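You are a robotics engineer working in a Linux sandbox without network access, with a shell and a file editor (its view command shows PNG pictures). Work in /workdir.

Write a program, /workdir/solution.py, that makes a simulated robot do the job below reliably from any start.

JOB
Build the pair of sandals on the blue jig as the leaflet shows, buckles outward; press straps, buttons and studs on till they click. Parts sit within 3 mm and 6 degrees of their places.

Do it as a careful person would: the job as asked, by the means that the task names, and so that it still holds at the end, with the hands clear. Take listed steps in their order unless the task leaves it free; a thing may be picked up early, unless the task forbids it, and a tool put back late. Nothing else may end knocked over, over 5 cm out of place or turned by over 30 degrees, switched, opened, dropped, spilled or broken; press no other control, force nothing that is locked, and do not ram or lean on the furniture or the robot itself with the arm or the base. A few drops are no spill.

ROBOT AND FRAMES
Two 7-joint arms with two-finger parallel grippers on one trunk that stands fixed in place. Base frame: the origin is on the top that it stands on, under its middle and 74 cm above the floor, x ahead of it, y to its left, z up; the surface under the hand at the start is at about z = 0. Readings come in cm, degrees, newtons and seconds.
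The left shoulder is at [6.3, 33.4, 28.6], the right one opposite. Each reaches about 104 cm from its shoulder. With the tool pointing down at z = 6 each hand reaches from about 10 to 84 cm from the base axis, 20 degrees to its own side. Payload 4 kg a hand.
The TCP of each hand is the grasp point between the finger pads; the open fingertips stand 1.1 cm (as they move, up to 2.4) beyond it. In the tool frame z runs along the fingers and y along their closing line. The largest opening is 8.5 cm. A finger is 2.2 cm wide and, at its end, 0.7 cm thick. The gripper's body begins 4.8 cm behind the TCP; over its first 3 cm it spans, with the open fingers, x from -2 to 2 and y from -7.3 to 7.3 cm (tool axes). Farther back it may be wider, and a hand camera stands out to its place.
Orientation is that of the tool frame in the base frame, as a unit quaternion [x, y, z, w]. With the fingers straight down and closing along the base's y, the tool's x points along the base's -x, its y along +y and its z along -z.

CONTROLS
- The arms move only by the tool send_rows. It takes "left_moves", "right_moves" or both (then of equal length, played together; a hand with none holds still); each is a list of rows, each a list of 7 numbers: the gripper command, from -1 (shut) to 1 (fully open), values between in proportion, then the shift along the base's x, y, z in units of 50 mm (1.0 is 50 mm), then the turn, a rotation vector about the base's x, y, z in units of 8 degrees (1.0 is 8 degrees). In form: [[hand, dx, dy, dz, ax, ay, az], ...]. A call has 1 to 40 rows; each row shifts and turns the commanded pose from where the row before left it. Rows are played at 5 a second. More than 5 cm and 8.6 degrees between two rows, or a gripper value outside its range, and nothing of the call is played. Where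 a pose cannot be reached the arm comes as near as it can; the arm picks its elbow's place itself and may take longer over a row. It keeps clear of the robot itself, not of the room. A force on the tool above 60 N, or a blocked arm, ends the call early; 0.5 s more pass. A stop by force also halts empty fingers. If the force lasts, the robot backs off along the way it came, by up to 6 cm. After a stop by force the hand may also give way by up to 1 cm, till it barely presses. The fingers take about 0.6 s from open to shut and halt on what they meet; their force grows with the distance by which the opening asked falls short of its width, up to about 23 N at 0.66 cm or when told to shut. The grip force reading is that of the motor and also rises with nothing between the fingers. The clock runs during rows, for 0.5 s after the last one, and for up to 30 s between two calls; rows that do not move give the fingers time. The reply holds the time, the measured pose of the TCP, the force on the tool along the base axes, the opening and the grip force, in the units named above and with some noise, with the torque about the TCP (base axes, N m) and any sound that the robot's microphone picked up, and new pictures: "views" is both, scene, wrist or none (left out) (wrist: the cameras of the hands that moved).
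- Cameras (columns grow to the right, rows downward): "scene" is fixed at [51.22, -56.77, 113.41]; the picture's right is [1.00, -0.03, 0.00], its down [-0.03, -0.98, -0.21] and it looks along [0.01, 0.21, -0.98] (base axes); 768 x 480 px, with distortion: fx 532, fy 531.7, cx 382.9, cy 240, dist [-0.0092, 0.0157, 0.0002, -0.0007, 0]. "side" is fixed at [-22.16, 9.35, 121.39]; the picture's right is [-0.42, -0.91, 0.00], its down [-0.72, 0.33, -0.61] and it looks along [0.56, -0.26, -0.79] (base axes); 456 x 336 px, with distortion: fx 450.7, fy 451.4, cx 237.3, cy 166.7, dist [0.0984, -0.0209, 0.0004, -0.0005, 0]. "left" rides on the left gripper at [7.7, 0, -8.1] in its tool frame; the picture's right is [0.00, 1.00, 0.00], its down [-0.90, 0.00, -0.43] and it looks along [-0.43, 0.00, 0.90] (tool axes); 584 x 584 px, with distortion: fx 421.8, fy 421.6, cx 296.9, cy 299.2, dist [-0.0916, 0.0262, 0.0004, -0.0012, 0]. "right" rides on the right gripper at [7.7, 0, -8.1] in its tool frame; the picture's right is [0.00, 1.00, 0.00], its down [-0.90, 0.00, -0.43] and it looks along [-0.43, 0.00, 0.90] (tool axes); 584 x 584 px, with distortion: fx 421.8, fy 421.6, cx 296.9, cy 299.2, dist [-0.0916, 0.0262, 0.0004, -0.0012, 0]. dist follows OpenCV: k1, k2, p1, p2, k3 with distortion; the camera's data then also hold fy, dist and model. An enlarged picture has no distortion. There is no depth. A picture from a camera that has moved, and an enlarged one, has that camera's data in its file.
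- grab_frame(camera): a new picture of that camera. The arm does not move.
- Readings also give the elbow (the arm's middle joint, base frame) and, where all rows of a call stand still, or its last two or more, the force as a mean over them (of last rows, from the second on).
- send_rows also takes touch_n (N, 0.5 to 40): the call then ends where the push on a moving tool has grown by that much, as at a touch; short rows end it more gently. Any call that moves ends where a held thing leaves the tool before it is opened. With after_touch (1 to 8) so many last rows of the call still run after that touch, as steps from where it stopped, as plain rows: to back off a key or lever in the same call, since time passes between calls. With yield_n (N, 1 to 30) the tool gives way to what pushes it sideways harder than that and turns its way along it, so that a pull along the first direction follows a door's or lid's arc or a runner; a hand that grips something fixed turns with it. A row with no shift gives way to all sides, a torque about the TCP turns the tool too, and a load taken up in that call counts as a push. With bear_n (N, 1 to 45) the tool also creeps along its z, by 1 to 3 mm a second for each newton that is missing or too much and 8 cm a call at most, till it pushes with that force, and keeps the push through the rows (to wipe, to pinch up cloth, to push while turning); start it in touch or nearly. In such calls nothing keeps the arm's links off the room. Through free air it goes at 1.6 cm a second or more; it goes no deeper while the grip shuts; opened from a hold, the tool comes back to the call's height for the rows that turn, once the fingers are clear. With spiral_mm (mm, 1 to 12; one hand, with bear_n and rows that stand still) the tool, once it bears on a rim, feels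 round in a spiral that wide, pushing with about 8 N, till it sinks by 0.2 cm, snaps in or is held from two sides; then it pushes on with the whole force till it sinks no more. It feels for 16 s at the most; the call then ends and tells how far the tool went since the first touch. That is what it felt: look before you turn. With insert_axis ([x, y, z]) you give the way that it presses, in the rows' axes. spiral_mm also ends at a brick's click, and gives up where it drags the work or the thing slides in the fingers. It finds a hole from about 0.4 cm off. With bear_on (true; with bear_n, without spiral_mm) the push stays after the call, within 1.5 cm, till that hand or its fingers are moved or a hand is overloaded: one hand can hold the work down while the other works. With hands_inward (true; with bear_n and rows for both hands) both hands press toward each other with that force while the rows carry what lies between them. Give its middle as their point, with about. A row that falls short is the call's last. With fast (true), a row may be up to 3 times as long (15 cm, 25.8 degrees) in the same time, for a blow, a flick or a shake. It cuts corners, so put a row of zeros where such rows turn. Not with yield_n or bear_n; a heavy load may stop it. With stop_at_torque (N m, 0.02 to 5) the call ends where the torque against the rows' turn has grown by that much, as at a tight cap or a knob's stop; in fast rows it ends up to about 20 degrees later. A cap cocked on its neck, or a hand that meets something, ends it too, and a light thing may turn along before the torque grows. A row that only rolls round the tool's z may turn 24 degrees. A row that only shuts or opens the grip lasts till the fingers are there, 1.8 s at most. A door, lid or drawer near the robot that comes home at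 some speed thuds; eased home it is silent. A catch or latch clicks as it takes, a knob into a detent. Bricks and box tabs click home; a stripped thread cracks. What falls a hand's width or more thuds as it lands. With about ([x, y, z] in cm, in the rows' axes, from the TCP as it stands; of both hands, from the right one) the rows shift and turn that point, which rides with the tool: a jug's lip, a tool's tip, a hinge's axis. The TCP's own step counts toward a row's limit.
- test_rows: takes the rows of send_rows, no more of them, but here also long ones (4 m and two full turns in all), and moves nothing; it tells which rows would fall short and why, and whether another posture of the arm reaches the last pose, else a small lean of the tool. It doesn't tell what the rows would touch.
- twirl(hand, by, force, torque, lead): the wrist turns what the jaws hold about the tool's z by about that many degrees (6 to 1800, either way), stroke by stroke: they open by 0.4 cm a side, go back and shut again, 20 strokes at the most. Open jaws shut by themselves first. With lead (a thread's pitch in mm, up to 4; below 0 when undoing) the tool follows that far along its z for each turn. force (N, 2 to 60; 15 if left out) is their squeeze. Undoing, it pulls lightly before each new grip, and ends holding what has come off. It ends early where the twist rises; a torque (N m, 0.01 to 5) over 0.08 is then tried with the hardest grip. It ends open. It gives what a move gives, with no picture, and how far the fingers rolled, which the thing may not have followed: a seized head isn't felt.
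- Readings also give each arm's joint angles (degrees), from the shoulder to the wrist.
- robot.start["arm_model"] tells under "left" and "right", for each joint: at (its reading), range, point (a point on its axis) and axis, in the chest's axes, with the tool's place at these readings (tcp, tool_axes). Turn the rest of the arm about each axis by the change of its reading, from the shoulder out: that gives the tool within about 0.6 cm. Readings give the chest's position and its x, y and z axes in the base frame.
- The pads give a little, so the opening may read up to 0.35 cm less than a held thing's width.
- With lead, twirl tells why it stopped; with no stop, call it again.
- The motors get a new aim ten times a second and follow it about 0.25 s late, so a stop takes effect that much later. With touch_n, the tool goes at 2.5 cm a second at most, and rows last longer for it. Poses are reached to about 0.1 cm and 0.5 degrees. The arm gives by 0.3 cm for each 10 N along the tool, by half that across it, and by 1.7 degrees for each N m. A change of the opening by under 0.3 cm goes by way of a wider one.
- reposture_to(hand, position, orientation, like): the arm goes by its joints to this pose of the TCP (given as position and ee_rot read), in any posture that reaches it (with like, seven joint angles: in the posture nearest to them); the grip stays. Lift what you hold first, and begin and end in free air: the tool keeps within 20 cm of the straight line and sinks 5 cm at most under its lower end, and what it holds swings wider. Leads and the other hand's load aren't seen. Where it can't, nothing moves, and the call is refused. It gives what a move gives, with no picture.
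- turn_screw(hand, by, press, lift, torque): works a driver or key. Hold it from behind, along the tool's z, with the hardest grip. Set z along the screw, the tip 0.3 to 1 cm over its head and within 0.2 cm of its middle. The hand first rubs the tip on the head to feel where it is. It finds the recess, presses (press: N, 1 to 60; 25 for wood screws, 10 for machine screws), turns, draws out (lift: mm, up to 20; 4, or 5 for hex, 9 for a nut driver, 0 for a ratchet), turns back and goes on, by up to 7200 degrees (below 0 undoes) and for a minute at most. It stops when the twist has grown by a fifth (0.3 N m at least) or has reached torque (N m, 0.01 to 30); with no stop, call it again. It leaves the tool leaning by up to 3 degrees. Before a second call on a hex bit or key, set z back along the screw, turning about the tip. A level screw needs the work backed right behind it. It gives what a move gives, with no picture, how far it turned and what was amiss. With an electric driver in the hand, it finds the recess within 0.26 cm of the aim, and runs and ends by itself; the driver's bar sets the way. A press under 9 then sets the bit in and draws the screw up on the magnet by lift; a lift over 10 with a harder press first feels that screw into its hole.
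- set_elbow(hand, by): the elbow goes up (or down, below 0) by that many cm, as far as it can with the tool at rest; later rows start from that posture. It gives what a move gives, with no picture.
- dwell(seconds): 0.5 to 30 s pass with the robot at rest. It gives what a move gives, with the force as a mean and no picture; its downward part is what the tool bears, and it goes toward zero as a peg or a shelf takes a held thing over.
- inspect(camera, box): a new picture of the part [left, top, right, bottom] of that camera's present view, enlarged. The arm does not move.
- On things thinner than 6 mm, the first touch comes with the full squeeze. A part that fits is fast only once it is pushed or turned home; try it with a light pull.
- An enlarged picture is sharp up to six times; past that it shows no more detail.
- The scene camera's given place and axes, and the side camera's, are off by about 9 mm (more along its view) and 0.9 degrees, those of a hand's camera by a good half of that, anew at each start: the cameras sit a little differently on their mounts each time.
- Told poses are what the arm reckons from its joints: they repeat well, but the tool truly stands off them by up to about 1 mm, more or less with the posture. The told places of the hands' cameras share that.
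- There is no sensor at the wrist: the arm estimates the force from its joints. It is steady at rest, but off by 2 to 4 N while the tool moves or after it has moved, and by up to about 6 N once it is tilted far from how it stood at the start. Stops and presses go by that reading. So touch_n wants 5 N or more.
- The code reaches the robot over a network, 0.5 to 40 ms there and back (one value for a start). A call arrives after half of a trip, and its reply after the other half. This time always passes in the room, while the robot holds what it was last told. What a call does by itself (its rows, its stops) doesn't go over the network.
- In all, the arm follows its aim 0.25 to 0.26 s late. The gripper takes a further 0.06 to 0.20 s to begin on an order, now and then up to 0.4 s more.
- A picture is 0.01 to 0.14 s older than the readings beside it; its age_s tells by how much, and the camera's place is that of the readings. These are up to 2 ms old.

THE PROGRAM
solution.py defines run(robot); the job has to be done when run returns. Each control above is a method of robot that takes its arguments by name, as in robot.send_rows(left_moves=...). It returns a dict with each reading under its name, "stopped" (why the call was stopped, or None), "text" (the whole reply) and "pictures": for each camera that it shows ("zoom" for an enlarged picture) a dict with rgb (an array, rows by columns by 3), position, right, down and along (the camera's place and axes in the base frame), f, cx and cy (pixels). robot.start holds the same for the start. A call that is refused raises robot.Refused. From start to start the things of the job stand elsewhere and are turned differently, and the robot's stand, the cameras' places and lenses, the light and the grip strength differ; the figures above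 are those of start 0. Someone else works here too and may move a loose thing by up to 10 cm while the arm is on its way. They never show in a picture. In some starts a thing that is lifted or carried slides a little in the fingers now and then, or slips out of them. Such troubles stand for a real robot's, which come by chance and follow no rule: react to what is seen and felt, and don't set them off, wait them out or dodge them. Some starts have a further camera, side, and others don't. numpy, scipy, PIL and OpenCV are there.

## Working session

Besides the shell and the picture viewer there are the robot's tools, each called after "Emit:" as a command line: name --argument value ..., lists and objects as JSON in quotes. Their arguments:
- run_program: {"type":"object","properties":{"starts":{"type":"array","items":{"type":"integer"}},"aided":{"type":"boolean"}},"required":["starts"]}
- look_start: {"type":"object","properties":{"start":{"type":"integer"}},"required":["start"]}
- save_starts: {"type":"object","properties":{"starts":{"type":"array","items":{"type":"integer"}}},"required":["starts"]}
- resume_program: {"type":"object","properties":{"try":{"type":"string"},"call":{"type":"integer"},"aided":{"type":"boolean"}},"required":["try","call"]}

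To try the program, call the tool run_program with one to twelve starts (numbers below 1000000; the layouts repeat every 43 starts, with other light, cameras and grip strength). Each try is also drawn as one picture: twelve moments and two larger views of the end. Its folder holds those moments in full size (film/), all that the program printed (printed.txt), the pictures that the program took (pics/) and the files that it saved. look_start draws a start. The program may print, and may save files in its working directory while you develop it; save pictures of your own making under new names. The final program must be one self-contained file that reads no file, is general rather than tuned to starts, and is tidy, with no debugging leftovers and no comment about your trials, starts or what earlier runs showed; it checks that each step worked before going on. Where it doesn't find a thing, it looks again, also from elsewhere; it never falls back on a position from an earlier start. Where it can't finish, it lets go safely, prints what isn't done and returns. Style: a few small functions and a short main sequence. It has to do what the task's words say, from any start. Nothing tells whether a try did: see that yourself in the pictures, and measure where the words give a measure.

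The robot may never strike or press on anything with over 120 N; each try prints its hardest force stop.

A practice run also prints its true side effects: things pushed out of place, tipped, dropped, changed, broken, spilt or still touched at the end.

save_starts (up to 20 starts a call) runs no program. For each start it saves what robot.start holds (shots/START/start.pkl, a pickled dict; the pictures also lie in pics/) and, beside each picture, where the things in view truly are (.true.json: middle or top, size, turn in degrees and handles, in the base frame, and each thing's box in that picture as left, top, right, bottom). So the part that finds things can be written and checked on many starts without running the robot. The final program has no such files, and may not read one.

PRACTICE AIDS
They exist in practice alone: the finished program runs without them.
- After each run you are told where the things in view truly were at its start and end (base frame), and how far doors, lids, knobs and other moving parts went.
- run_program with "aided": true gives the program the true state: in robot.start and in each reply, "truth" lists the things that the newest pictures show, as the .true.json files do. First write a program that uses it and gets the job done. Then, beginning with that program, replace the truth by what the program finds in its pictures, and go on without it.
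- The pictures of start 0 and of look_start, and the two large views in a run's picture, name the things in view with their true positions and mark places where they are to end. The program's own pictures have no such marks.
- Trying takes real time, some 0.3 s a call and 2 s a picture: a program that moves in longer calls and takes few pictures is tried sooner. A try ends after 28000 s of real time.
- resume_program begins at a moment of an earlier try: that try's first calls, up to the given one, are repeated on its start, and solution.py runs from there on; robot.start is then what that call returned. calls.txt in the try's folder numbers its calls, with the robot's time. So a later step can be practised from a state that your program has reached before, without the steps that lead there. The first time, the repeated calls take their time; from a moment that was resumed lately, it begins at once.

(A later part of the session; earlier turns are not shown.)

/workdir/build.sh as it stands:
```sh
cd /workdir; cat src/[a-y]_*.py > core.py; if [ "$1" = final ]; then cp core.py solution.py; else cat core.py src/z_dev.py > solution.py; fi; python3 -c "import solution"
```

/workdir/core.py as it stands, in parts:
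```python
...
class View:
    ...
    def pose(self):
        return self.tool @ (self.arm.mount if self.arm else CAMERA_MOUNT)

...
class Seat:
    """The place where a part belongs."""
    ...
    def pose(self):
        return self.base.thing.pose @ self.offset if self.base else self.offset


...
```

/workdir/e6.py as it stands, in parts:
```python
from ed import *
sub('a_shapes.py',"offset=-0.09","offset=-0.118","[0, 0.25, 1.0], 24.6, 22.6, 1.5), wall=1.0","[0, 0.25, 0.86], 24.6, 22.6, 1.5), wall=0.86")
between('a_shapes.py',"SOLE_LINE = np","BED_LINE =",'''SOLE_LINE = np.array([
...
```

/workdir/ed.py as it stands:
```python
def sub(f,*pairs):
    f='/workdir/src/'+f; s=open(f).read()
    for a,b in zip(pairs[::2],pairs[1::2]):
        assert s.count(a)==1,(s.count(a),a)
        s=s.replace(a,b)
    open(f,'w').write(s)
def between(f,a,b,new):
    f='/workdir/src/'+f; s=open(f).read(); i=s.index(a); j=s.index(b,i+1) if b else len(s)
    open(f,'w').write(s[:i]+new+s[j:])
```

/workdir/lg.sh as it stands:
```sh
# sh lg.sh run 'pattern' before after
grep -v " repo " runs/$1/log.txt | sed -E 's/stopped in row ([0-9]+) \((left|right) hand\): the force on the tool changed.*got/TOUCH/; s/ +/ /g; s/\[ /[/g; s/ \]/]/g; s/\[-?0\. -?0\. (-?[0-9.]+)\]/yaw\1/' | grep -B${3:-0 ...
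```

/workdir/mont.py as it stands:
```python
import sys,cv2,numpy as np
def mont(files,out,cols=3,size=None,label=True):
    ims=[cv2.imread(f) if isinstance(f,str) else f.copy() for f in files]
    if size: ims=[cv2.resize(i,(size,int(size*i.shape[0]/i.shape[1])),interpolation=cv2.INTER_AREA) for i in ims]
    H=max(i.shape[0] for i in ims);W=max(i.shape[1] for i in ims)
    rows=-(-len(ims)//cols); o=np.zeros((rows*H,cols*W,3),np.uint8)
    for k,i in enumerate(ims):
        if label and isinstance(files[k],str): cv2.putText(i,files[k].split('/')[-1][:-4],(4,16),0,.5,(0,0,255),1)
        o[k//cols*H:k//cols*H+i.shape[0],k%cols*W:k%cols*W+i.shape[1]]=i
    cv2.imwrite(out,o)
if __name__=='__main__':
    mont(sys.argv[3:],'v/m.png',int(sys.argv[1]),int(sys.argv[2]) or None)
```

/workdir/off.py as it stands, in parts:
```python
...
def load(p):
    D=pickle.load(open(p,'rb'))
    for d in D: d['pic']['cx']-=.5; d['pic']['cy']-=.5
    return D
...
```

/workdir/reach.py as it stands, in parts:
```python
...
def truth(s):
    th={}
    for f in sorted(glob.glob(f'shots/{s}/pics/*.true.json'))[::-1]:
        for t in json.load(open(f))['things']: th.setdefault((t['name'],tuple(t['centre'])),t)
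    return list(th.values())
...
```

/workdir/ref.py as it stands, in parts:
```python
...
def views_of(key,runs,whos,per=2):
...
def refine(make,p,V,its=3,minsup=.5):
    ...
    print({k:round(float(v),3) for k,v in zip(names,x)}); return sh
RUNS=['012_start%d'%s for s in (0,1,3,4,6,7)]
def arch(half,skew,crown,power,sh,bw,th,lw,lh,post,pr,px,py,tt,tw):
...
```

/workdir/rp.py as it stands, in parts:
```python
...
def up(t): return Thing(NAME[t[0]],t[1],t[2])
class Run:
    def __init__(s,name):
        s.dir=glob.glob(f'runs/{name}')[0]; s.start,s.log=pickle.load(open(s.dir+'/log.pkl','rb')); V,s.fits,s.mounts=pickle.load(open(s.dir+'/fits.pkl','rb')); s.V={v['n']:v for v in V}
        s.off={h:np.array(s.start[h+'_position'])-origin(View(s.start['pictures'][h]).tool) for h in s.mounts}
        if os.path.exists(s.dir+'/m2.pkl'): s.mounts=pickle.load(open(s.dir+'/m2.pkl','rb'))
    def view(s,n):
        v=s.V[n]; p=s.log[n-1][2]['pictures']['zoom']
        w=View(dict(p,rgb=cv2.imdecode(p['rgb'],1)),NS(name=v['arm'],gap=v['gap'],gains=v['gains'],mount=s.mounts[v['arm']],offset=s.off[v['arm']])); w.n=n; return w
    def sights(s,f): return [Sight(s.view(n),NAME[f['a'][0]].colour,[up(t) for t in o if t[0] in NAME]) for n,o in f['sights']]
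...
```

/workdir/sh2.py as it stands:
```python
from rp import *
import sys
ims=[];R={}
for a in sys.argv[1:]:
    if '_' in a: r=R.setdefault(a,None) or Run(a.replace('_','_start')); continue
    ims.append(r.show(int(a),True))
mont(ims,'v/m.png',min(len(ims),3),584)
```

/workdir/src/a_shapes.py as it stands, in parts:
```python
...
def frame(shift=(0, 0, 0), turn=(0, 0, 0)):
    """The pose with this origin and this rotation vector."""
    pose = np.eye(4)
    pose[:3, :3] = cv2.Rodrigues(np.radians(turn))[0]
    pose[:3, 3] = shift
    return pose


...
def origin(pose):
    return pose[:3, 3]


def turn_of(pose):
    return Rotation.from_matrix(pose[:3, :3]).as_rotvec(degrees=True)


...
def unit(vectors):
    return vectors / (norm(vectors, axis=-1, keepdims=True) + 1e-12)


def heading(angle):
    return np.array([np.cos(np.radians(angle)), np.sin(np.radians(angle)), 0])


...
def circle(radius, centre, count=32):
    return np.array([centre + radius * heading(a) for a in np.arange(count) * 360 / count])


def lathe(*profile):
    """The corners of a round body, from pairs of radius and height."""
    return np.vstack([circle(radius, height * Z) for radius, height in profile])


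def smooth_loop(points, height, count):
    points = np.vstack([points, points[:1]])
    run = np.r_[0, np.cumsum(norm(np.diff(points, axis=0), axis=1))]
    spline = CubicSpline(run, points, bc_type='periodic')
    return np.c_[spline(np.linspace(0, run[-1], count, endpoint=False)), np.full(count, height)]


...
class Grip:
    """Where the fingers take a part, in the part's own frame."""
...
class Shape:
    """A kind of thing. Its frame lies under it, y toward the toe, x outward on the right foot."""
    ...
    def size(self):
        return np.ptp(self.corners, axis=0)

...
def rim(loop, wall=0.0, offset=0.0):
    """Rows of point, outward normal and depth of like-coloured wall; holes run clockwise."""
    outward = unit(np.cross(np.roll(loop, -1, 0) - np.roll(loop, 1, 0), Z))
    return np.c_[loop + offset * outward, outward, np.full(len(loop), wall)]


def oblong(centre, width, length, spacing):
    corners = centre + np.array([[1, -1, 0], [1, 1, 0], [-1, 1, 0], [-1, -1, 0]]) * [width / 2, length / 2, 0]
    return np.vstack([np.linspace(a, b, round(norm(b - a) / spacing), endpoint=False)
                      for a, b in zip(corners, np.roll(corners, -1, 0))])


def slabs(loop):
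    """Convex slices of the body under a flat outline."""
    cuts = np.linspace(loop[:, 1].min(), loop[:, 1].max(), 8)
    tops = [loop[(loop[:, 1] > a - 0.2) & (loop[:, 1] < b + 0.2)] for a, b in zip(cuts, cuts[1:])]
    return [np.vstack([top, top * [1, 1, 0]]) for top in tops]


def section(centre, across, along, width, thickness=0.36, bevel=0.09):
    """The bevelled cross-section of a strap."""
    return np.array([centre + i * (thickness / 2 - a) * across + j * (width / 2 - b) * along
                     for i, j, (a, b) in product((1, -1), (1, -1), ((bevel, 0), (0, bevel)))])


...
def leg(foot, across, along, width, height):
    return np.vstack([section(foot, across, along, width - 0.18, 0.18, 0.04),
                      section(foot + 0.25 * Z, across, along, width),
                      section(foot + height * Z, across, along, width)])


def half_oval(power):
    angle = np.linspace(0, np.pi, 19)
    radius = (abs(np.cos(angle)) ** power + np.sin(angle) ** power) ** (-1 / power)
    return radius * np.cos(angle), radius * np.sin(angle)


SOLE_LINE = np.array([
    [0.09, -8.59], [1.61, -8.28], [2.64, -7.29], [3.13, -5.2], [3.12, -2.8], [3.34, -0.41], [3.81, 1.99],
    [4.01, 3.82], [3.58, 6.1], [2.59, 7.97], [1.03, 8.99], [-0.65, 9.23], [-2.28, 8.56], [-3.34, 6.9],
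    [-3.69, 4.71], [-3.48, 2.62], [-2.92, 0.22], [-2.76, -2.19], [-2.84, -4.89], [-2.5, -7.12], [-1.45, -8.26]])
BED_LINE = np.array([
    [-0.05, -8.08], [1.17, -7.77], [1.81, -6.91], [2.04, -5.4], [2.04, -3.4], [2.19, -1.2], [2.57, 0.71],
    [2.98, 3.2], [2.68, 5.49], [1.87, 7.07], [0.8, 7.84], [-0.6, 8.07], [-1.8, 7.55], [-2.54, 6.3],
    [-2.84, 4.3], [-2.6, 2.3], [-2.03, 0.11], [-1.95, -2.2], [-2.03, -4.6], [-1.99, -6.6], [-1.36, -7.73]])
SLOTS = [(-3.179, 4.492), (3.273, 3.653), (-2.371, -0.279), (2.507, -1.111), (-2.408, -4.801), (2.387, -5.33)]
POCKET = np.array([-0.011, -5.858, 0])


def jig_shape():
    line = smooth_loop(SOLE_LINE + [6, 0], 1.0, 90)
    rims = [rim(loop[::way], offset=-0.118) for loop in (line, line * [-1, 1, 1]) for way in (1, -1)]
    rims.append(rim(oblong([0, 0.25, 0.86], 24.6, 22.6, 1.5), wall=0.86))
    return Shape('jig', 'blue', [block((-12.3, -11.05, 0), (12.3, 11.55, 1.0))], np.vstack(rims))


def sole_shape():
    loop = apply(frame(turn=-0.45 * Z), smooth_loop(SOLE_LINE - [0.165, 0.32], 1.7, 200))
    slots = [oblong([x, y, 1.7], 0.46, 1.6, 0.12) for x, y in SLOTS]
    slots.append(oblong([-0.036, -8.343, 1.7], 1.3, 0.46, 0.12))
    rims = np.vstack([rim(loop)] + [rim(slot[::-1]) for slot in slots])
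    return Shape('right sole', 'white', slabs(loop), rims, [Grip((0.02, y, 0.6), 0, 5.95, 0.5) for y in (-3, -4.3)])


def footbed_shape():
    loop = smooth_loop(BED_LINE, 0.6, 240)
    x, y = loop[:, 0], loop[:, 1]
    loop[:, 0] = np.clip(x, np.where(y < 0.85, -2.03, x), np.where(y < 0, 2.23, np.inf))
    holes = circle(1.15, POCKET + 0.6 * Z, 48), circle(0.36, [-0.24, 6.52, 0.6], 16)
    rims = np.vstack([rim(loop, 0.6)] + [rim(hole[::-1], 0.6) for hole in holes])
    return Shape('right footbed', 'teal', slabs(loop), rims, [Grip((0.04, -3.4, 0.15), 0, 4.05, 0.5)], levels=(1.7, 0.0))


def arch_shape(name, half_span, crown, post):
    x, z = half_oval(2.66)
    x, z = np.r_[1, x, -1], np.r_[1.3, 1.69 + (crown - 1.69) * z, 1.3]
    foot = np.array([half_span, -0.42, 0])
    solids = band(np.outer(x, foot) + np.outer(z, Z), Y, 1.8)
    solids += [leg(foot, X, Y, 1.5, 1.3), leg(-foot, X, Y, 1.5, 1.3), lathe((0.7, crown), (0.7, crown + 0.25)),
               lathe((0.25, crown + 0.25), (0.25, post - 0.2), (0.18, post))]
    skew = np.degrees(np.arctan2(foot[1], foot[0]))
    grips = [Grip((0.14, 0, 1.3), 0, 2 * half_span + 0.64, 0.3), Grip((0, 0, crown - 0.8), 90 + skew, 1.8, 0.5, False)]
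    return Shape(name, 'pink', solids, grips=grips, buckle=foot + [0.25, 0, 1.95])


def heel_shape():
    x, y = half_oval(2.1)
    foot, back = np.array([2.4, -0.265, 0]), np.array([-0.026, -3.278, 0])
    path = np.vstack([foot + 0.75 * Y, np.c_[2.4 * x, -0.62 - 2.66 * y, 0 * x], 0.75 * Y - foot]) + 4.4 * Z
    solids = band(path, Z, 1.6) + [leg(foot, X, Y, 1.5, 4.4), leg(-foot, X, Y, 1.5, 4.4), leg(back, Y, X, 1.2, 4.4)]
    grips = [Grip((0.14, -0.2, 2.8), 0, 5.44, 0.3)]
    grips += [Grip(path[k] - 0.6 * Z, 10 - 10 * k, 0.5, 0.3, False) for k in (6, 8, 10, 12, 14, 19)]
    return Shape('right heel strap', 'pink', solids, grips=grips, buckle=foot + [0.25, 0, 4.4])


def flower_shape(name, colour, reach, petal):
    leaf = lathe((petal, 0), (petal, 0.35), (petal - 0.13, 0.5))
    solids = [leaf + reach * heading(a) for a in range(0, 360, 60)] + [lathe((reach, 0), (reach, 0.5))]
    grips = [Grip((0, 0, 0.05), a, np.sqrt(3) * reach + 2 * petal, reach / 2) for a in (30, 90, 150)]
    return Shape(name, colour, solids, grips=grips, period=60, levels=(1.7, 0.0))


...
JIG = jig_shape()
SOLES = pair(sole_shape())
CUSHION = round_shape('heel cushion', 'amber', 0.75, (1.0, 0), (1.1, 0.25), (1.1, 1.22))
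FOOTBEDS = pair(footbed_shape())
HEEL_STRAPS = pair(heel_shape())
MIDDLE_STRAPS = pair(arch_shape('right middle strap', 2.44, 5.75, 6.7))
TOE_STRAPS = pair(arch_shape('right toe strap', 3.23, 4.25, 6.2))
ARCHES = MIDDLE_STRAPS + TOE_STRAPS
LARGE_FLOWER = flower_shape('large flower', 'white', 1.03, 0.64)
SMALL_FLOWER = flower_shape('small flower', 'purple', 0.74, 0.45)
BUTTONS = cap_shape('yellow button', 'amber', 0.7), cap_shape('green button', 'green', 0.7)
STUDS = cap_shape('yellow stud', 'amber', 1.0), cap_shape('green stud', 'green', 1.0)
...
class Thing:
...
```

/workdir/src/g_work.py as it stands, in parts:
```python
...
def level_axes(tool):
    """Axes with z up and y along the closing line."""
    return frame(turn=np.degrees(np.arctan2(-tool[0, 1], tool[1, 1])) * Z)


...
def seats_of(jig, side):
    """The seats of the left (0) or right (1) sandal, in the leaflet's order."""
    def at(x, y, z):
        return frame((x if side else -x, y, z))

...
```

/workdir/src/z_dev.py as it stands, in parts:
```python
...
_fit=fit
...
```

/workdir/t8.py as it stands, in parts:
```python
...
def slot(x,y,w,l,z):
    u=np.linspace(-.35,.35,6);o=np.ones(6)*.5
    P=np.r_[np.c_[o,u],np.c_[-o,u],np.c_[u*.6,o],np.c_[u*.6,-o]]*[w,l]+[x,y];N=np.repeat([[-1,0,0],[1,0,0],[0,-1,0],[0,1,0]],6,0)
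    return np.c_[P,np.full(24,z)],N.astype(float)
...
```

```bash
cd /workdir && cat > ref2.py <<'E'
from ref import *
def heel(half,skew,bx,by,a,y0,b,power,zc,bw,th,lw,kw,f1,f2,sk2):
    x,y=half_oval(power); foot,back=np.array([half,-skew,0]),np.array([bx,-by,0])
    path=np.vstack([foot+f1*Y,np.c_[a*x,-y0-b*y-sk2*x,0*x],f2*Y-foot])+zc*Z
    across=unit(np.cross(np.gradient(path,axis=0),Z)); cuts=[section(p,n,Z,bw,th) for p,n in zip(path,across)]
    return Shape('right','pink',[np.vstack(p) for p in zip(cuts,cuts[1:])]+[leg(foot,X,Y,lw,4.4),leg(-foot,X,Y,lw,4.4),leg(back,Y,X,kw,4.4)])
W=('recognise','pick_up','check_load')
refine(heel,dict(half=2.4,skew=.265,bx=-.026,by=3.278,a=2.4,y0=.62,b=2.66,power=2.1,zc=4.4,bw=1.6,th=.36,lw=1.5,kw=1.2,f1=.75,f2=.75,sk2=0),views_of('heel strap',RUNS,W+('put_down',)))
def flower(reach,petal,h,bev,bh):
    leaf=lathe((petal,0),(petal,h-bh),(petal-bev,h)); return Shape('f',COL,[leaf+reach*heading(a) for a in range(0,360,60)]+[lathe((reach,0),(reach,h))])
for key,COL,re,pe in(('large','white',1.03,.64),('small','purple',.74,.45)): refine(flower,dict(reach=re,petal=pe,h=.5,bev=.13,bh=.15),views_of(key,RUNS,W))
def cap(r0,r,h1,r2,h2,r3,h3): return Shape('c',COL,[lathe((r0,0),(r,.25),(r,h1),(r2,h2),(r3,h3))])
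for key,COL,r in(('yellow button','amber',.7),('green button','green',.7),('yellow stud','amber',1),('green stud','green',1)): print(key); refine(cap,dict(r0=r,r=r,h1=.85,r2=.83*r,h2=1.08,r3=.3*r,h3=1.21),views_of(key,RUNS,W))
COL='amber'; refine(cap,dict(r0=1,r=1.1,h1=.9,r2=1.,h2=1.05,r3=.5,h3=1.12),views_of('cushion',RUNS,W))
E
time python3 ref2.py; python3 - <<'E'
from reach import truth
print({t['name']:t['size'] for t in truth(3)})
E
```

```text
48 res 0.0176 {'recognise': [0.943, 0.001], 'pick_up': [0.978, 0.003], 'check_load': [0.947, -0.005], 'put_down': [0.791, 0.003]}
48 res 0.0120 {'recognise': [0.964, 0.002], 'pick_up': [0.993, 0.003], 'check_load': [0.972, 0.001], 'put_down': [0.807, -0.007]}
{'half': 2.427, 'skew': 0.261, 'bx': -0.017, 'by': 3.299, 'a': 2.41, 'y0': 0.644, 'b': 2.654, 'power': 2.143, 'zc': 4.385, 'bw': 1.587, 'th': 0.365, 'lw': 1.465, 'kw': 1.174, 'f1': 0.756, 'f2': 0.748, 'sk2': -0.006}
28 res 0.0166 {'recognise': [0.973, 0.005], 'pick_up': [0.987, 0.005], 'check_load': [0.909, 0.005]}
28 res 0.0100 {'recognise': [0.962, -0.002], 'pick_up': [0.981, -0.002], 'check_load': [0.91, 0.003]}
{'reach': 1.082, 'petal': 0.623, 'h': 0.468, 'bev': 0.133, 'bh': 0.171}
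25 res 0.0148 {'recognise': [0.831, -0.031], 'pick_up': [0.971, -0.019], 'check_load': [0.852, -0.025]}
25 res 0.0136 {'recognise': [0.98, -0.005], 'pick_up': [0.994, 0.004], 'check_load': [0.949, 0.003]}
{'reach': 0.745, 'petal': 0.434, 'h': 0.472, 'bev': 0.157, 'bh': 0.205}
yellow button
18 res 0.0081 {'recognise': [0.943, 0.001], 'pick_up': [1.0, 0.01], 'check_load': [0.968, -0.0]}
18 res 0.0067 {'recognise': [0.94, -0.003], 'pick_up': [1.0, 0.004], 'check_load': [0.978, -0.0]}
{'r0': 0.696, 'r': 0.71, 'h1': 0.862, 'r2': 0.58, 'h2': 1.082, 'r3': 0.21, 'h3': 1.21}
green button
12 res 0.0062 {'recognise': [1.0, -0.005], 'pick_up': [1.0, -0.003], 'check_load': [0.898, -0.027]}
12 res 0.0041 {'recognise': [1.0, 0.003], 'pick_up': [1.0, 0.005], 'check_load': [0.98, -0.01]}
{'r0': 0.694, 'r': 0.7, 'h1': 0.84, 'r2': 0.589, 'h2': 1.024, 'r3': 0.208, 'h3': 1.183}
yellow stud
22 res 0.0052 {'recognise': [1.0, 0.008], 'pick_up': [1.0, 0.009], 'check_load': [0.988, 0.003]}
22 res 0.0042 {'recognise': [1.0, 0.0], 'pick_up': [1.0, 0.0], 'check_load': [0.991, -0.0]}
{'r0': 1.003, 'r': 1.016, 'h1': 0.841, 'r2': 0.845, 'h2': 1.068, 'r3': 0.3, 'h3': 1.21}
green stud
15 res 0.0055 {'recognise': [1.0, -0.003], 'pick_up': [0.995, 0.001], 'check_load': [0.953, -0.011]}
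15 res 0.0048 {'recognise': [1.0, 0.001], 'pick_up': [0.998, 0.003], 'check_load': [0.946, -0.005]}
{'r0': 0.991, 'r': 1.004, 'h1': 0.836, 'r2': 0.826, 'h2': 1.071, 'r3': 0.3, 'h3': 1.21}
13 res 0.0107 {'recognise': [0.417, 0.048], 'pick_up': [0.868, 0.032], 'check_load': [0.199, 0.056]}
36 res 0.0058 {'recognise': [0.999, 0.002], 'pick_up': [0.997, -0.0], 'check_load': [0.96, -0.0]}
{'r0': 1.003, 'r': 1.11, 'h1': 1.101, 'r2': 1.02, 'h2': 1.123, 'r3': 0.5, 'h3': 1.12}
{'left sandal sole': [7.8, 18.1, 2.3], 'left footbed': [5.8, 16.2, 0.6], 'heel cushion': [2.2, 2.2, 1.3], 'large flower': [3.2, 3.2, 0.5], 'small flower': [2.3, 2.3, 0.5], 'right sandal sole': [7.8, 18.1, 2.3], 'right footbed': [5.8, 16.2, 0.6], 'left toe strap': [7.1, 2.6, 6.2], 'left middle strap': [5.5, 2.6, 6.7], 'left heel strap': [5.5, 4.5, 5.2], 'flower button': [1.4, 1.4, 1.2], 'strap stud': [2.0, 2.0, 1.2], 'right toe strap': [7.1, 2.6, 6.2]}
real	0m19.180s
user	0m18.497s
sys	0m0.968s
```

```bash
cd /workdir && cat > ref3.py <<'E'
from ref import *
W=('recognise','pick_up','check_load')
def cap(r0,r,h1,r2,h2,r3,h3): return Shape('c','amber',[lathe((r0,0),(r,.25),(r,h1),(r2,h2),(r3,h3))])
refine(cap,dict(r0=1,r=1.11,h1=1.1,r2=.9,h2=1.22,r3=.4,h3=1.29),views_of('cushion',RUNS,W))
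n0=rim(np.c_[BED_LINE,0*BED_LINE[:,0]])[:,3:5]
def bed(xl,xr,px,py,pr,hx,hy,hr,top,bot,**o):
    global line
    line=BED_LINE+n0*np.array(list(o.values()))[:,None]
    loop=smooth_loop(line,top,240); x,y=loop[:,0],smooth_loop(BED_LINE,top,240)[:,1]
    loop[:,0]=np.clip(x,np.where(y<.85,xl,x),np.where(y<0,xr,np.inf))
    holes=circle(pr,[px,py,top],48),circle(hr,[hx,hy,top],16)
    return Shape('right','teal',slabs(loop),np.vstack([rim(loop,top)]+[rim(h[::-1],top) for h in holes]))
refine(bed,dict(xl=-2.03,xr=2.23,px=-.011,py=-5.858,pr=1.15,hx=-.24,hy=6.52,hr=.36,top=.6,bot=0,**{'o%d'%k:0 for k in range(21)}),views_of('footbed',RUNS,W))
print(line.round(2).tolist())
E
python3 ref3.py; python3 - <<'E'
from rp import *
r=Run('012_start1')
print([(f['n'],f['who']) for f in r.fits if 'footbed' in f['b'][0] and f['n']>40][:40])
E
```

```text
36 res 0.0058 {'recognise': [0.998, 0.003], 'pick_up': [0.997, 0.001], 'check_load': [0.955, 0.0]}
36 res 0.0056 {'recognise': [0.998, 0.002], 'pick_up': [0.998, 0.001], 'check_load': [0.955, -0.003]}
{'r0': 0.988, 'r': 1.105, 'h1': 1.132, 'r2': 0.9, 'h2': 1.22, 'r3': 0.4, 'h3': 1.29}
36 res 0.0213 {'recognise': [0.862, -0.019], 'pick_up': [0.913, 0.002], 'check_load': [0.823, 0.007]}
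36 res 0.0176 {'recognise': [0.863, -0.022], 'pick_up': [0.95, 0.008], 'check_load': [0.866, 0.004]}
{'xl': -2.009, 'xr': 2.188, 'px': -0.002, 'py': -5.869, 'pr': 1.199, 'hx': -0.243, 'hy': 6.512, 'hr': 0.369, 'top': 0.667, 'bot': 0.0, 'o0': -0.033, 'o1': -0.007, 'o2': -0.014, 'o3': -0.021, 'o4': -0.013, 'o5': -0.008, 'o6': -0.007, 'o7': -0.002, 'o8': -0.022, 'o9': -0.029, 'o10': -0.009, 'o11': -0.018, 'o12': 0.003, 'o13': -0.022, 'o14': -0.013, 'o15': -0.005, 'o16': 0.029, 'o17': -0.039, 'o18': -0.031, 'o19': -0.021, 'o20': -0.015}
[[-0.05, -8.05], [1.17, -7.76], [1.8, -6.91], [2.02, -5.4], [2.03, -3.4], [2.18, -1.2], [2.56, 0.71], [2.98, 3.2], [2.66, 5.48], [1.85, 7.05], [0.8, 7.83], [-0.6, 8.05], [-1.8, 7.55], [-2.52, 6.29], [-2.83, 4.3], [-2.59, 2.3], [-2.05, 0.11], [-1.91, -2.2], [-2.0, -4.6], [-1.97, -6.6], [-1.35, -7.72]]
[(142, 'recognise'), (144, 'pick_up'), (148, 'check_load'), (151, 'check_load'), (153, 'check_load'), (158, 'check_load'), (164, 'check_load'), (172, 'put_down'), (172, 'put_down'), (174, 'recognise'), (176, 'pick_up'), (180, 'check_load'), (183, 'check_load'), (185, 'check_load'), (191, 'check_load'), (197, 'check_load'), (203, 'check_load'), (211, 'put_down'), (211, 'put_down')]
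```

```bash
cd /workdir && cat > e7.py <<'E'
from ed import *
sub('a_shapes.py',"SOLE_LINE = np.array([","JIG_LINE = np.array([","smooth_loop(SOLE_LINE + [6, 0]","smooth_loop(JIG_LINE + [6, 0]")
between('a_shapes.py',"BED_LINE = np","def jig_shape",'''SOLE_LINE = np.array([
    [-0.15, -9.02], [1.43, -8.71], [2.49, -7.68], [2.97, -5.55], [2.97, -3.14], [3.19, -0.76], [3.68, 1.64],
    [3.88, 3.47], [3.5, 5.77], [2.53, 7.67], [0.97, 8.76], [-0.76, 9.01], [-2.45, 8.34], [-3.5, 6.62],
    [-3.85, 4.42], [-3.64, 2.33], [-3.08, -0.08], [-2.94, -2.49], [-3.03, -5.19], [-2.75, -7.43], [-1.72, -8.65]])
BED_LINE = np.array([
    [-0.05, -8.05], [1.17, -7.76], [1.8, -6.91], [2.02, -5.4], [2.03, -3.4], [2.18, -1.2], [2.56, 0.71],
    [2.98, 3.2], [2.66, 5.48], [1.85, 7.05], [0.8, 7.83], [-0.6, 8.05], [-1.8, 7.55], [-2.52, 6.29],
    [-2.83, 4.3], [-2.59, 2.3], [-2.05, 0.11], [-1.91, -2.2], [-2.0, -4.6], [-1.97, -6.6], [-1.35, -7.72]])
SLOTS = [(-3.236, 4.518), (3.252, 3.694), (-2.412, -0.274), (2.496, -1.095), (-2.433, -4.824), (2.388, -5.341)]
POCKET = np.array([-0.005, -5.87, 0])


''')
between('a_shapes.py',"def sole_shape","def footbed_shape",'''def sole_shape():
    loop = smooth_loop(SOLE_LINE, 1.7, 200)
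    slots = [oblong([x, y, 1.7], 0.46, 1.6, 0.12) for x, y in SLOTS] + [oblong([-0.035, -8.381, 1.7], 1.3, 0.46, 0.12)]
    rims = np.vstack([rim(loop - 0.05 * Z)] + [rim(slot[::-1]) for slot in slots])
    return Shape('right sole', 'white', slabs(loop), rims, [Grip((0.02, y, 0.6), 0, 6.1, 0.5) for y in (-3, -4.3)])


''')
sub('a_shapes.py',"np.where(y < 0.85, -2.03, x), np.where(y < 0, 2.23, np.inf)","np.where(y < 0.85, -2.01, x), np.where(y < 0, 2.19, np.inf)",
"circle(1.15, POCKET + 0.6 * Z, 48), circle(0.36, [-0.24, 6.52, 0.6], 16)","circle(1.19, POCKET + 0.6 * Z, 48), circle(0.37, [-0.24, 6.51, 0.6], 16)","0, 4.05, 0.5)","0, 4.15, 0.5)",
"np.r_[1.3, 1.69 + (crown - 1.69) * z, 1.3]","np.r_[1.35, 1.73 + (crown - 1.73) * z, 1.35]","[half_span, -0.42, 0]","[half_span, -0.405, 0]",
"leg(foot, X, Y, 1.5, 1.3), leg(-foot, X, Y, 1.5, 1.3)","leg(foot, X, Y, 1.48, 1.35), leg(-foot, X, Y, 1.48, 1.35)",
"lathe((0.25, crown + 0.25), (0.25, post - 0.2), (0.18, post))","lathe((0.24, crown + 0.25), (0.24, post - 0.2), (0.17, post))","thickness=0.36","thickness=0.35",
"2.44, 5.75, 6.7","2.465, 5.77, 6.7","3.23, 4.25, 6.2","3.255, 4.27, 6.2","2 * half_span + 0.64","2 * half_span + 0.61",
"half_oval(2.1)","half_oval(2.14)","np.array([2.4, -0.265, 0]), np.array([-0.026, -3.278, 0])","np.array([2.42, -0.26, 0]), np.array([-0.015, -3.3, 0])","np.c_[2.4 * x, -0.62 - 2.66 * y","np.c_[2.41 * x, -0.64 - 2.66 * y",
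"leg(foot, X, Y, 1.5, 4.4), leg(-foot, X, Y, 1.5, 4.4), leg(back, Y, X, 1.2, 4.4)","leg(foot, X, Y, 1.48, 4.4), leg(-foot, X, Y, 1.48, 4.4), leg(back, Y, X, 1.18, 4.4)",
"lathe((petal, 0), (petal, 0.35), (petal - 0.13, 0.5))","lathe((petal, 0), (petal, 0.29), (petal - 0.14, 0.48))","(reach, 0.5))]","(reach, 0.48))]",
"'white', 1.03, 0.64","'white', 1.08, 0.625","'purple', 0.74, 0.45","'purple', 0.745, 0.437",
"(1.0, 0), (1.1, 0.25), (1.1, 1.22))","(1.0, 0), (1.105, 0.25), (1.105, 1.13), (0.5, 1.29))")
E
python3 e7.py; sh build.sh; sh lg.sh 012_start1 "PLAN left footbed" 0 62 1 | tail -22;  sh lg.sh 012_start3 "PLAN right footbed" 0 36 1 | tail -24; python3 sh2.py 012_1 144 153 172
```

```text
 press err [-0.02 0.01 0.38]
 #169 t284 send r p[47.36 -25.05 5.61] Fyaw-2. gap 5.12 
 #170 t286 send r p[47.21 -25.51 12.86] Fyaw-2. gap 5.12 
 #171 t287 send r p[47.21 -25.51 12.86] F[1. 1. -1.] gap 8.53 
 fit #172 put_down left footbed [-0.11 0.14 0.] yaw-0.9 0.55
 fit #172 put_down left footbed [-0. 0.21 0.32] [-0.1 0.1 0.1] 0.82
 rec #174 right footbed [77.11 -51.56 1.7] yaw-49.3 0.87
PLAN right footbed [77.11 -51.56 1.7] yaw-49.3 0.87 right tilt 0 cost 50 16 home
 fit #176 pick_up right footbed [0.07 0.02 0.] yaw-0.2 0.93
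 #177 t298 send r p[74.59 -53.83 5.17] Fyaw-2. gap 5.33 
 #178 t299 send r p[74.63 -53.85 4.1] F[0. 1. -2.] gap 5.33 
 #179 t300 send r p[74.62 -53.84 4.09] Fyaw-1. gap 4.12 
 fit #180 check_load right footbed [-0. 0.08 -0.] yaw0.9 0.84
 #181 t303 send r p[74.56 -53.84 12.9] F[1. -0. -2.] gap 4.12 
 fit #183 check_load right footbed [-0.01 0.01 -0.] yaw0. 0.85
 fit #183 aim_at right sole yaw0. [0. 0. -0.] 0.00
 #184 t309 send r p[55.58 -34.6 6.52] Fyaw-2. gap 4.12 
 fit #185 check_load right footbed [0. 0.01 0.] yaw0.1 0.81
 fit #185 aim_at right sole [0.1 0.59 -0.] yaw0.7 0.59
 #186 t310 send r p[56.17 -34.21 6.32] F[0. -1. -2.] gap 4.12 
 hover err [0.05 0.03 1.08]
 #187 t311 send r p[56.09 -34.18 6.08] F[1. -0. -1.] gap 4.12 
 hover err [-0.04 0.03 1.08]
 #141 t243 send r p[30.91 -38.87 6.11] Fyaw0. gap 4.17 
 hover err [0.01 -0.04 0.88]
 #142 t244 send r p[30.91 -38.81 5.97] F[-2. 1. -0.] gap 4.17 
 hover err [0.01 0.02 0.74]
 #143 t246 send r p[30.94 -38.83 5.61] F[-2. 0. 2.] gap 4.17 TOUCH
 seat err [0.04 -0. 0.38]
 #144 t247 send r p[30.96 -38.83 5.61] F[-1. -0. 2.] gap 4.17 TOUCH
 press err [0.06 -0. 0.38]
 #145 t248 send r p[30.96 -38.83 5.6] F[-2. -0. 1.] gap 5.11 
 #146 t250 send r p[31.39 -38.75 12.8] F[-1. -1. 0.] gap 5.11 
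 #147 t251 send r p[31.38 -38.66 12.81] F[-0. -2. 1.] gap 8.50 
 fit #148 put_down right footbed [0.1 0.31 0.] yaw0.5 0.54
 fit #148 put_down right footbed [0.01 0.28 0.34] [0.1 2. 0.] 0.88
 rec #150 left footbed [31.11 -3.81 1.7] yaw-90.6 0.80
PLAN left footbed [31.11 -3.81 1.7] yaw-90.6 0.8 left tilt 0 cost 24 10 home
 fit #153 pick_up left footbed [-0.03 -0.11 0.] yaw0.2 0.89
 #154 t266 send l p[27.65 -3.67 5.13] F[1. -1. -0.] gap 5.23 
 #155 t268 send l p[27.55 -3.8 4.13] F[1. -0. 1.] gap 5.23 
 #156 t269 send l p[27.56 -3.81 4.15] F[1. -1. 1.] gap 4.13 
 fit #157 check_load left footbed [0.12 0.16 0.] yaw-1.2 0.85
 #158 t271 send l p[27.73 -3.61 12.94] F[2. 1. -1.] gap 4.13 
 fit #160 check_load left footbed [0. 0.01 -0.] yaw-0. 0.86
 fit #160 aim_at left sole yaw0. [-0. 0. -0.] 0.00
```

View /workdir/v/m.png

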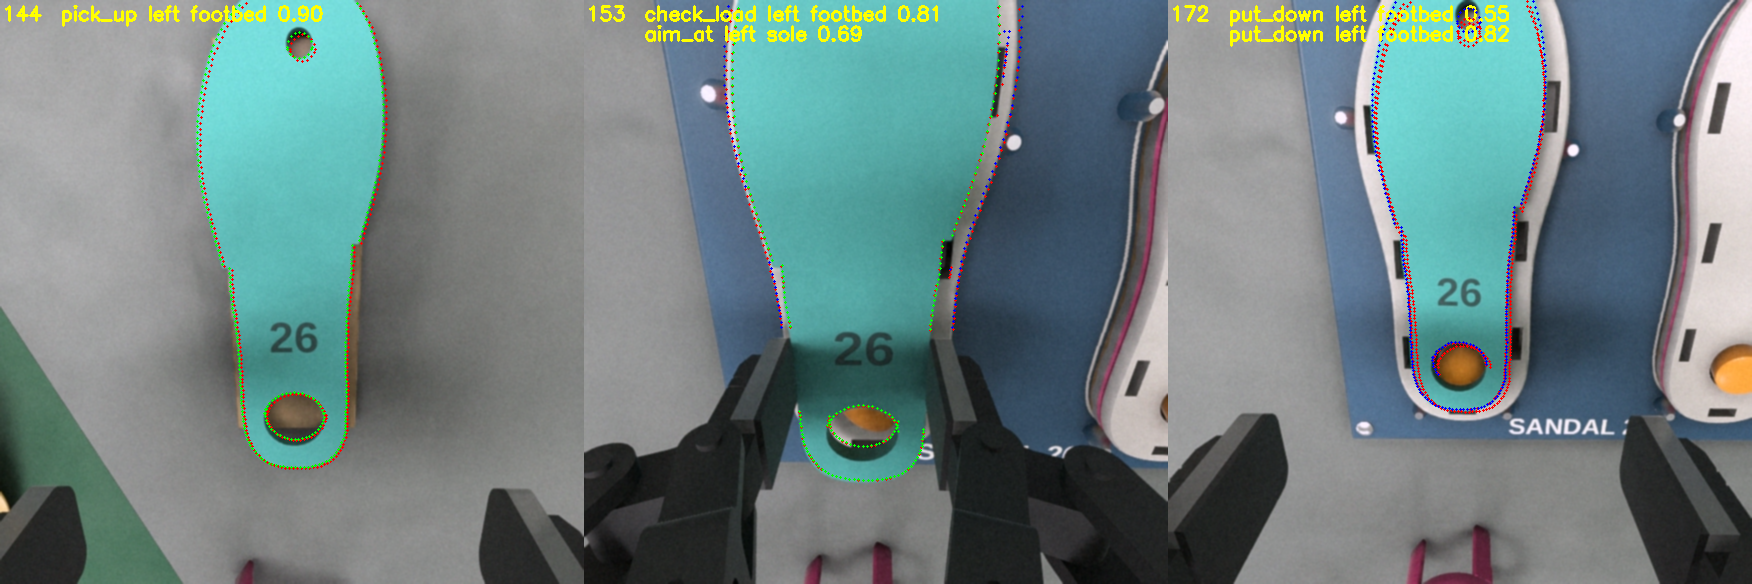

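```bash
cd /workdir && cat > e8.py <<'E'
from ed import *
between('g_work.py',"    sole = Seat(SOLES","def do_step",'''    sole = Seat(SOLES[side], Seat(JIG, None, jig.pose, thing=jig), at(6.15, 0.33, 1.0), 1.1)
    middle = Seat(MIDDLE_STRAPS[side], sole, at(0.042, -0.685, 0.6), 1.1, 1.1, True)
    toe = Seat(TOE_STRAPS[side], sole, at(0.008, 4.106, 0.6), 1.1, 1.1, True)
    return [sole,
            Seat(CUSHION, sole, at(*POCKET[:2], 1.1), 0.6, 0.6),
            Seat(FOOTBEDS[side], sole, at(0, 0, 1.7), 0.6),
            Seat(HEEL_STRAPS[side], sole, at(-0.022, -5.082, 0.6), 1.1, 1.1, True),
            middle, toe,
            Seat(LARGE_FLOWER, toe, at(0, 0, 4.53), 1.67),
            Seat(SMALL_FLOWER, toe, at(0, 0, 5.03), 1.17),
            Seat(BUTTONS[side], toe, at(0, 0, 5.56), 0.64, clicks=True),
            Seat(STUDS[side], middle, at(0, 0, 6.04), 0.66, clicks=True)]


''')
E
python3 e8.py; sh build.sh; cat > t26.py <<'E'
from rp import *
from collections import defaultdict
import sys
SE={(s.shape.name,s.base.shape.name):s for k in (0,1) for s in seats_of(Thing(JIG,np.eye(4)),k)}
def lvl(T,z): return frame([*T[:2,3],z],np.degrees(np.arctan2(T[1,0],T[0,0]))*Z)
D=defaultdict(list)
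for st in (0,1,3,4,6,7):
    r=Run('012_start%d'%st); prev=None
    def tool(n,h):
        q=r.log[n-1][2]; return frame(q[h+'_position'],Rotation.from_quat(q[h+'_ee_rot']).as_rotvec(degrees=True))
    for f in r.fits:
        if f['who']=='check_load' and prev['who']=='pick_up':
            v=r.view(f['n']); t=up(f['b']); t.pose=lvl(t.pose,prev['b'][1][2,3]); t=S._fit(t,r.sights(f),(.3,.3,0,0,0,2),.3); load=Thing(t.shape,inv(v.tool)@t.pose); k=0
        if f['who']=='aim_at':
            k+=1
            if k>1:
                n=f['n']; v=r.view(n); h=v.arm.name; fh=[g for g in r.fits if g['n']==n][0]; ax=level_axes(v.tool); seat=SE[load.shape.name,f['b'][0]]
                m=n
                while r.log[m-1][1].get('touch_n')!=7: m+=1
                out=[]
                for zs,ts in ((0,0),(.1,0),(.1,1)):
                    big=load.shape.size.max()>4
                    held=Thing(load.shape,v.tool@load.pose); a=S._fit(held,r.sights(fh),(.3,.1,zs*big,ts*big,ts*big,1.5),.3,ax)
                    b=up(f['b']); b.pose=lvl(b.pose,{'jig':0,'ole':1}.get(b.shape.name[-3:],1.6)); b=S._fit(b,r.sights(f),(.3,.3,zs*big,0,0,1),.45)
                    P=tool(m,h)@inv(v.tool)@a.pose; G=b.pose@seat.offset
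                    out.append(np.r_[(origin(P)-origin(G))@ax[:3,:3],(turn_of(inv(G)@P)[2]+15)%30-15])
                if norm(a.centre-held.centre)<.2 and min(a.support,b.support)>.55: D[load.shape.name.replace('left ','').replace('right ','').replace('yellow ','').replace('green ','')].append((st,n,np.array(out),seat.entry,a.support,b.support))
        prev=f
pickle.dump(dict(D),open('ins.pkl','wb'))
for k,v in D.items():
    ok=np.array([e[2] for e in v if e[2][0,2]<.3]); print(k,len(ok),'sup',np.mean([e[4:] for e in v],0),'| '.join('%s±%s'%(ok[:,j].mean(0),ok[:,j].std(0)) for j in range(3 if k[-4:] in('trap','sole','tbed') else 1)))
    print('    miss',' '.join('%d:(%.2f %.2f z%.2f %.1f)'%(e[0],*e[2][2]) for e in v if e[2][0,2]>=.3))
E
time python3 t26.py
```

```text
sole 10 sup [0.95 0.94] [ 0.03 -0.01  0.04 -0.11]±[0.07 0.08 0.05 0.29]| [ 0.03 -0.01  0.05 -0.11]±[0.07 0.09 0.05 0.28]| [ 0.03 -0.01  0.05 -0.11]±[0.07 0.09 0.06 0.28]
    miss 3:(0.05 0.03 z0.39 -0.1) 6:(0.21 0.06 z0.59 -0.4)
heel cushion 1 sup [0.98 0.88] [-0.16  0.    0.01  0.11]±[0. 0. 0. 0.]
    miss 0:(-0.41 0.15 z0.53 -0.2) 0:(-0.36 -0.03 z0.52 -0.6) 1:(-0.22 0.02 z0.36 0.3) 1:(-0.37 0.03 z0.55 -0.4) 3:(-0.18 -0.04 z0.30 0.0) 3:(-0.18 -0.04 z0.33 -0.9) 4:(-0.30 -0.10 z0.38 -0.7) 4:(-0.22 0.03 z0.50 0.2) 7:(-0.28 -0.04 z0.45 -0.8) 7:(-0.30 0.01 z0.44 0.4)
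footbed 7 sup [0.88 0.98] [ 0.01  0.01  0.06 -0.12]±[0.09 0.03 0.07 0.23]| [-0.04  0.02  0.1  -0.12]±[0.1  0.03 0.08 0.29]| [-0.05  0.01  0.09 -0.09]±[0.08 0.03 0.06 0.2 ]
    miss 0:(-0.53 -0.04 z0.97 0.8) 0:(-0.38 0.02 z0.59 0.7) 1:(-0.32 0.04 z1.01 -0.5) 1:(-0.31 -0.09 z0.65 -0.6) 1:(-0.49 -0.02 z0.61 -0.5) 1:(-0.30 0.02 z0.69 0.7) 1:(-0.39 0.06 z0.64 0.3) 1:(-0.48 -0.09 z0.64 0.4) 3:(-0.60 0.06 z0.58 0.4) 3:(-0.16 0.04 z0.60 -0.4) 4:(-0.18 0.00 z0.62 -0.1) 4:(-0.08 -0.10 z0.41 -0.1) 6:(-0.28 -0.01 z0.59 0.4) 6:(-0.32 -0.11 z0.61 0.5) 6:(-0.44 -0.09 z0.61 0.6) 6:(-0.27 -0.09 z0.63 -0.7) 6:(-0.18 -0.06 z0.62 -0.1) 6:(-0.33 -0.09 z0.65 -0.2) 6:(-0.17 -0.11 z0.63 0.0) 6:(-0.35 0.01 z0.68 -0.3) 6:(-0.19 -0.25 z0.63 0.1) 6:(-0.53 -0.13 z0.68 0.1)
heel strap 10 sup [0.79 0.91] [-0.05 -0.01  0.06  0.01]±[0.05 0.05 0.05 0.16]| [-0.04 -0.01  0.05  0.02]±[0.04 0.05 0.05 0.19]| [-0.05 -0.01  0.05  0.  ]±[0.05 0.05 0.05 0.24]
    miss 1:(-0.24 0.03 z0.96 0.2) 3:(-0.20 0.05 z1.04 0.3) 3:(-0.11 0.04 z1.04 0.3) 3:(-0.26 0.10 z1.04 -0.3) 6:(-0.17 0.07 z1.10 -0.7) 6:(-0.08 0.01 z0.82 -0.3)
middle strap 7 sup [0.67 0.95] [0.03 0.   0.09 0.01]±[0.04 0.04 0.06 0.65]| [ 0.01 -0.    0.08  0.02]±[0.04 0.04 0.05 0.6 ]| [ 0.02  0.02  0.09 -0.08]±[0.04 0.04 0.06 0.65]
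    miss 1:(-0.02 -0.09 z0.79 0.1) 3:(1.52 0.09 z1.31 0.3) 3:(1.37 0.06 z1.26 1.2) 3:(1.61 0.09 z1.30 1.4) 3:(1.48 0.20 z1.27 1.2) 3:(1.47 -0.01 z1.30 0.9) 3:(1.20 0.15 z1.24 1.2) 3:(1.73 0.02 z1.29 1.4) 3:(-0.18 0.09 z1.09 -1.1) 3:(-0.15 0.03 z1.09 -1.3) 3:(-0.26 0.02 z1.07 -1.3) 6:(-0.24 0.01 z1.10 0.5) 6:(-0.26 -0.09 z1.06 0.4) 6:(-0.36 -0.04 z1.07 0.1) 7:(-0.12 0.05 z1.09 -0.9)
toe strap 7 sup [0.8  0.91] [ 0.05  0.03  0.05 -0.02]±[0.04 0.05 0.04 0.59]| [ 0.01  0.03  0.07 -0.02]±[0.03 0.05 0.04 0.58]| [ 0.    0.03  0.07 -0.04]±[0.02 0.04 0.05 0.42]
    miss 0:(-0.18 0.06 z1.08 0.1) 0:(-0.06 0.08 z0.84 -0.3) 1:(-0.08 0.06 z1.06 -0.4) 3:(-0.21 -0.01 z1.05 -0.4) 3:(-0.21 0.01 z1.03 0.2) 3:(-0.26 0.03 z1.05 0.2) 3:(-0.14 0.11 z0.98 -0.2) 3:(-0.17 0.11 z1.02 -0.6) 3:(-0.24 0.15 z1.05 0.0) 4:(-0.21 -0.01 z1.05 -0.9) 4:(-0.16 -0.01 z1.05 -0.6) 4:(-0.31 -0.04 z1.12 -0.3) 4:(-0.10 0.02 z1.02 2.6) 4:(-0.13 0.08 z1.00 2.3) 4:(-0.24 0.02 z0.98 2.2) 4:(0.12 -0.02 z1.01 2.4) 4:(-0.06 0.17 z1.06 1.8) 4:(-0.13 -0.10 z1.00 2.5) 4:(-0.33 0.01 z1.09 2.0) 4:(0.21 -0.02 z1.05 2.5) 7:(-0.23 -0.04 z1.09 0.6) 7:(-0.22 -0.06 z1.08 0.2) 7:(-0.35 -0.04 z1.11 0.1)
large flower 9 sup [0.9  0.96] [-0.03  0.    0.01 -0.16]±[0.08 0.04 0.05 0.38]
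    miss 4:(-0.15 0.05 z1.66 0.1)
small flower 7 sup [0.97 0.96] [-0.02  0.    0.03 -0.49]±[0.08 0.04 0.07 0.24]
    miss 3:(-0.16 -0.01 z1.09 -0.6) 3:(-0.05 0.03 z1.09 -0.5) 3:(-0.23 0.07 z1.09 0.0)
button 16 sup [0.95 0.9 ] [-1.15  0.24  0.11  0.31]±[0.89 0.3  0.17 0.45]
    miss 4:(-0.68 0.03 z0.98 0.9) 6:(-0.30 -0.09 z0.66 -0.6)
stud 10 sup [0.97 0.92] [-0.03  0.    0.01  0.09]±[0.07 0.04 0.03 0.58]
    miss 4:(-0.28 -0.03 z0.67 1.3) 4:(-0.26 -0.02 z0.66 0.9) 4:(-0.39 -0.05 z0.66 1.4) 6:(-0.08 0.15 z0.67 -0.7) 6:(-0.09 0.15 z0.65 -0.6) 6:(-0.19 0.08 z0.66 -0.6)
real	0m50.037s
user	0m50.052s
sys	0m0.668s
```

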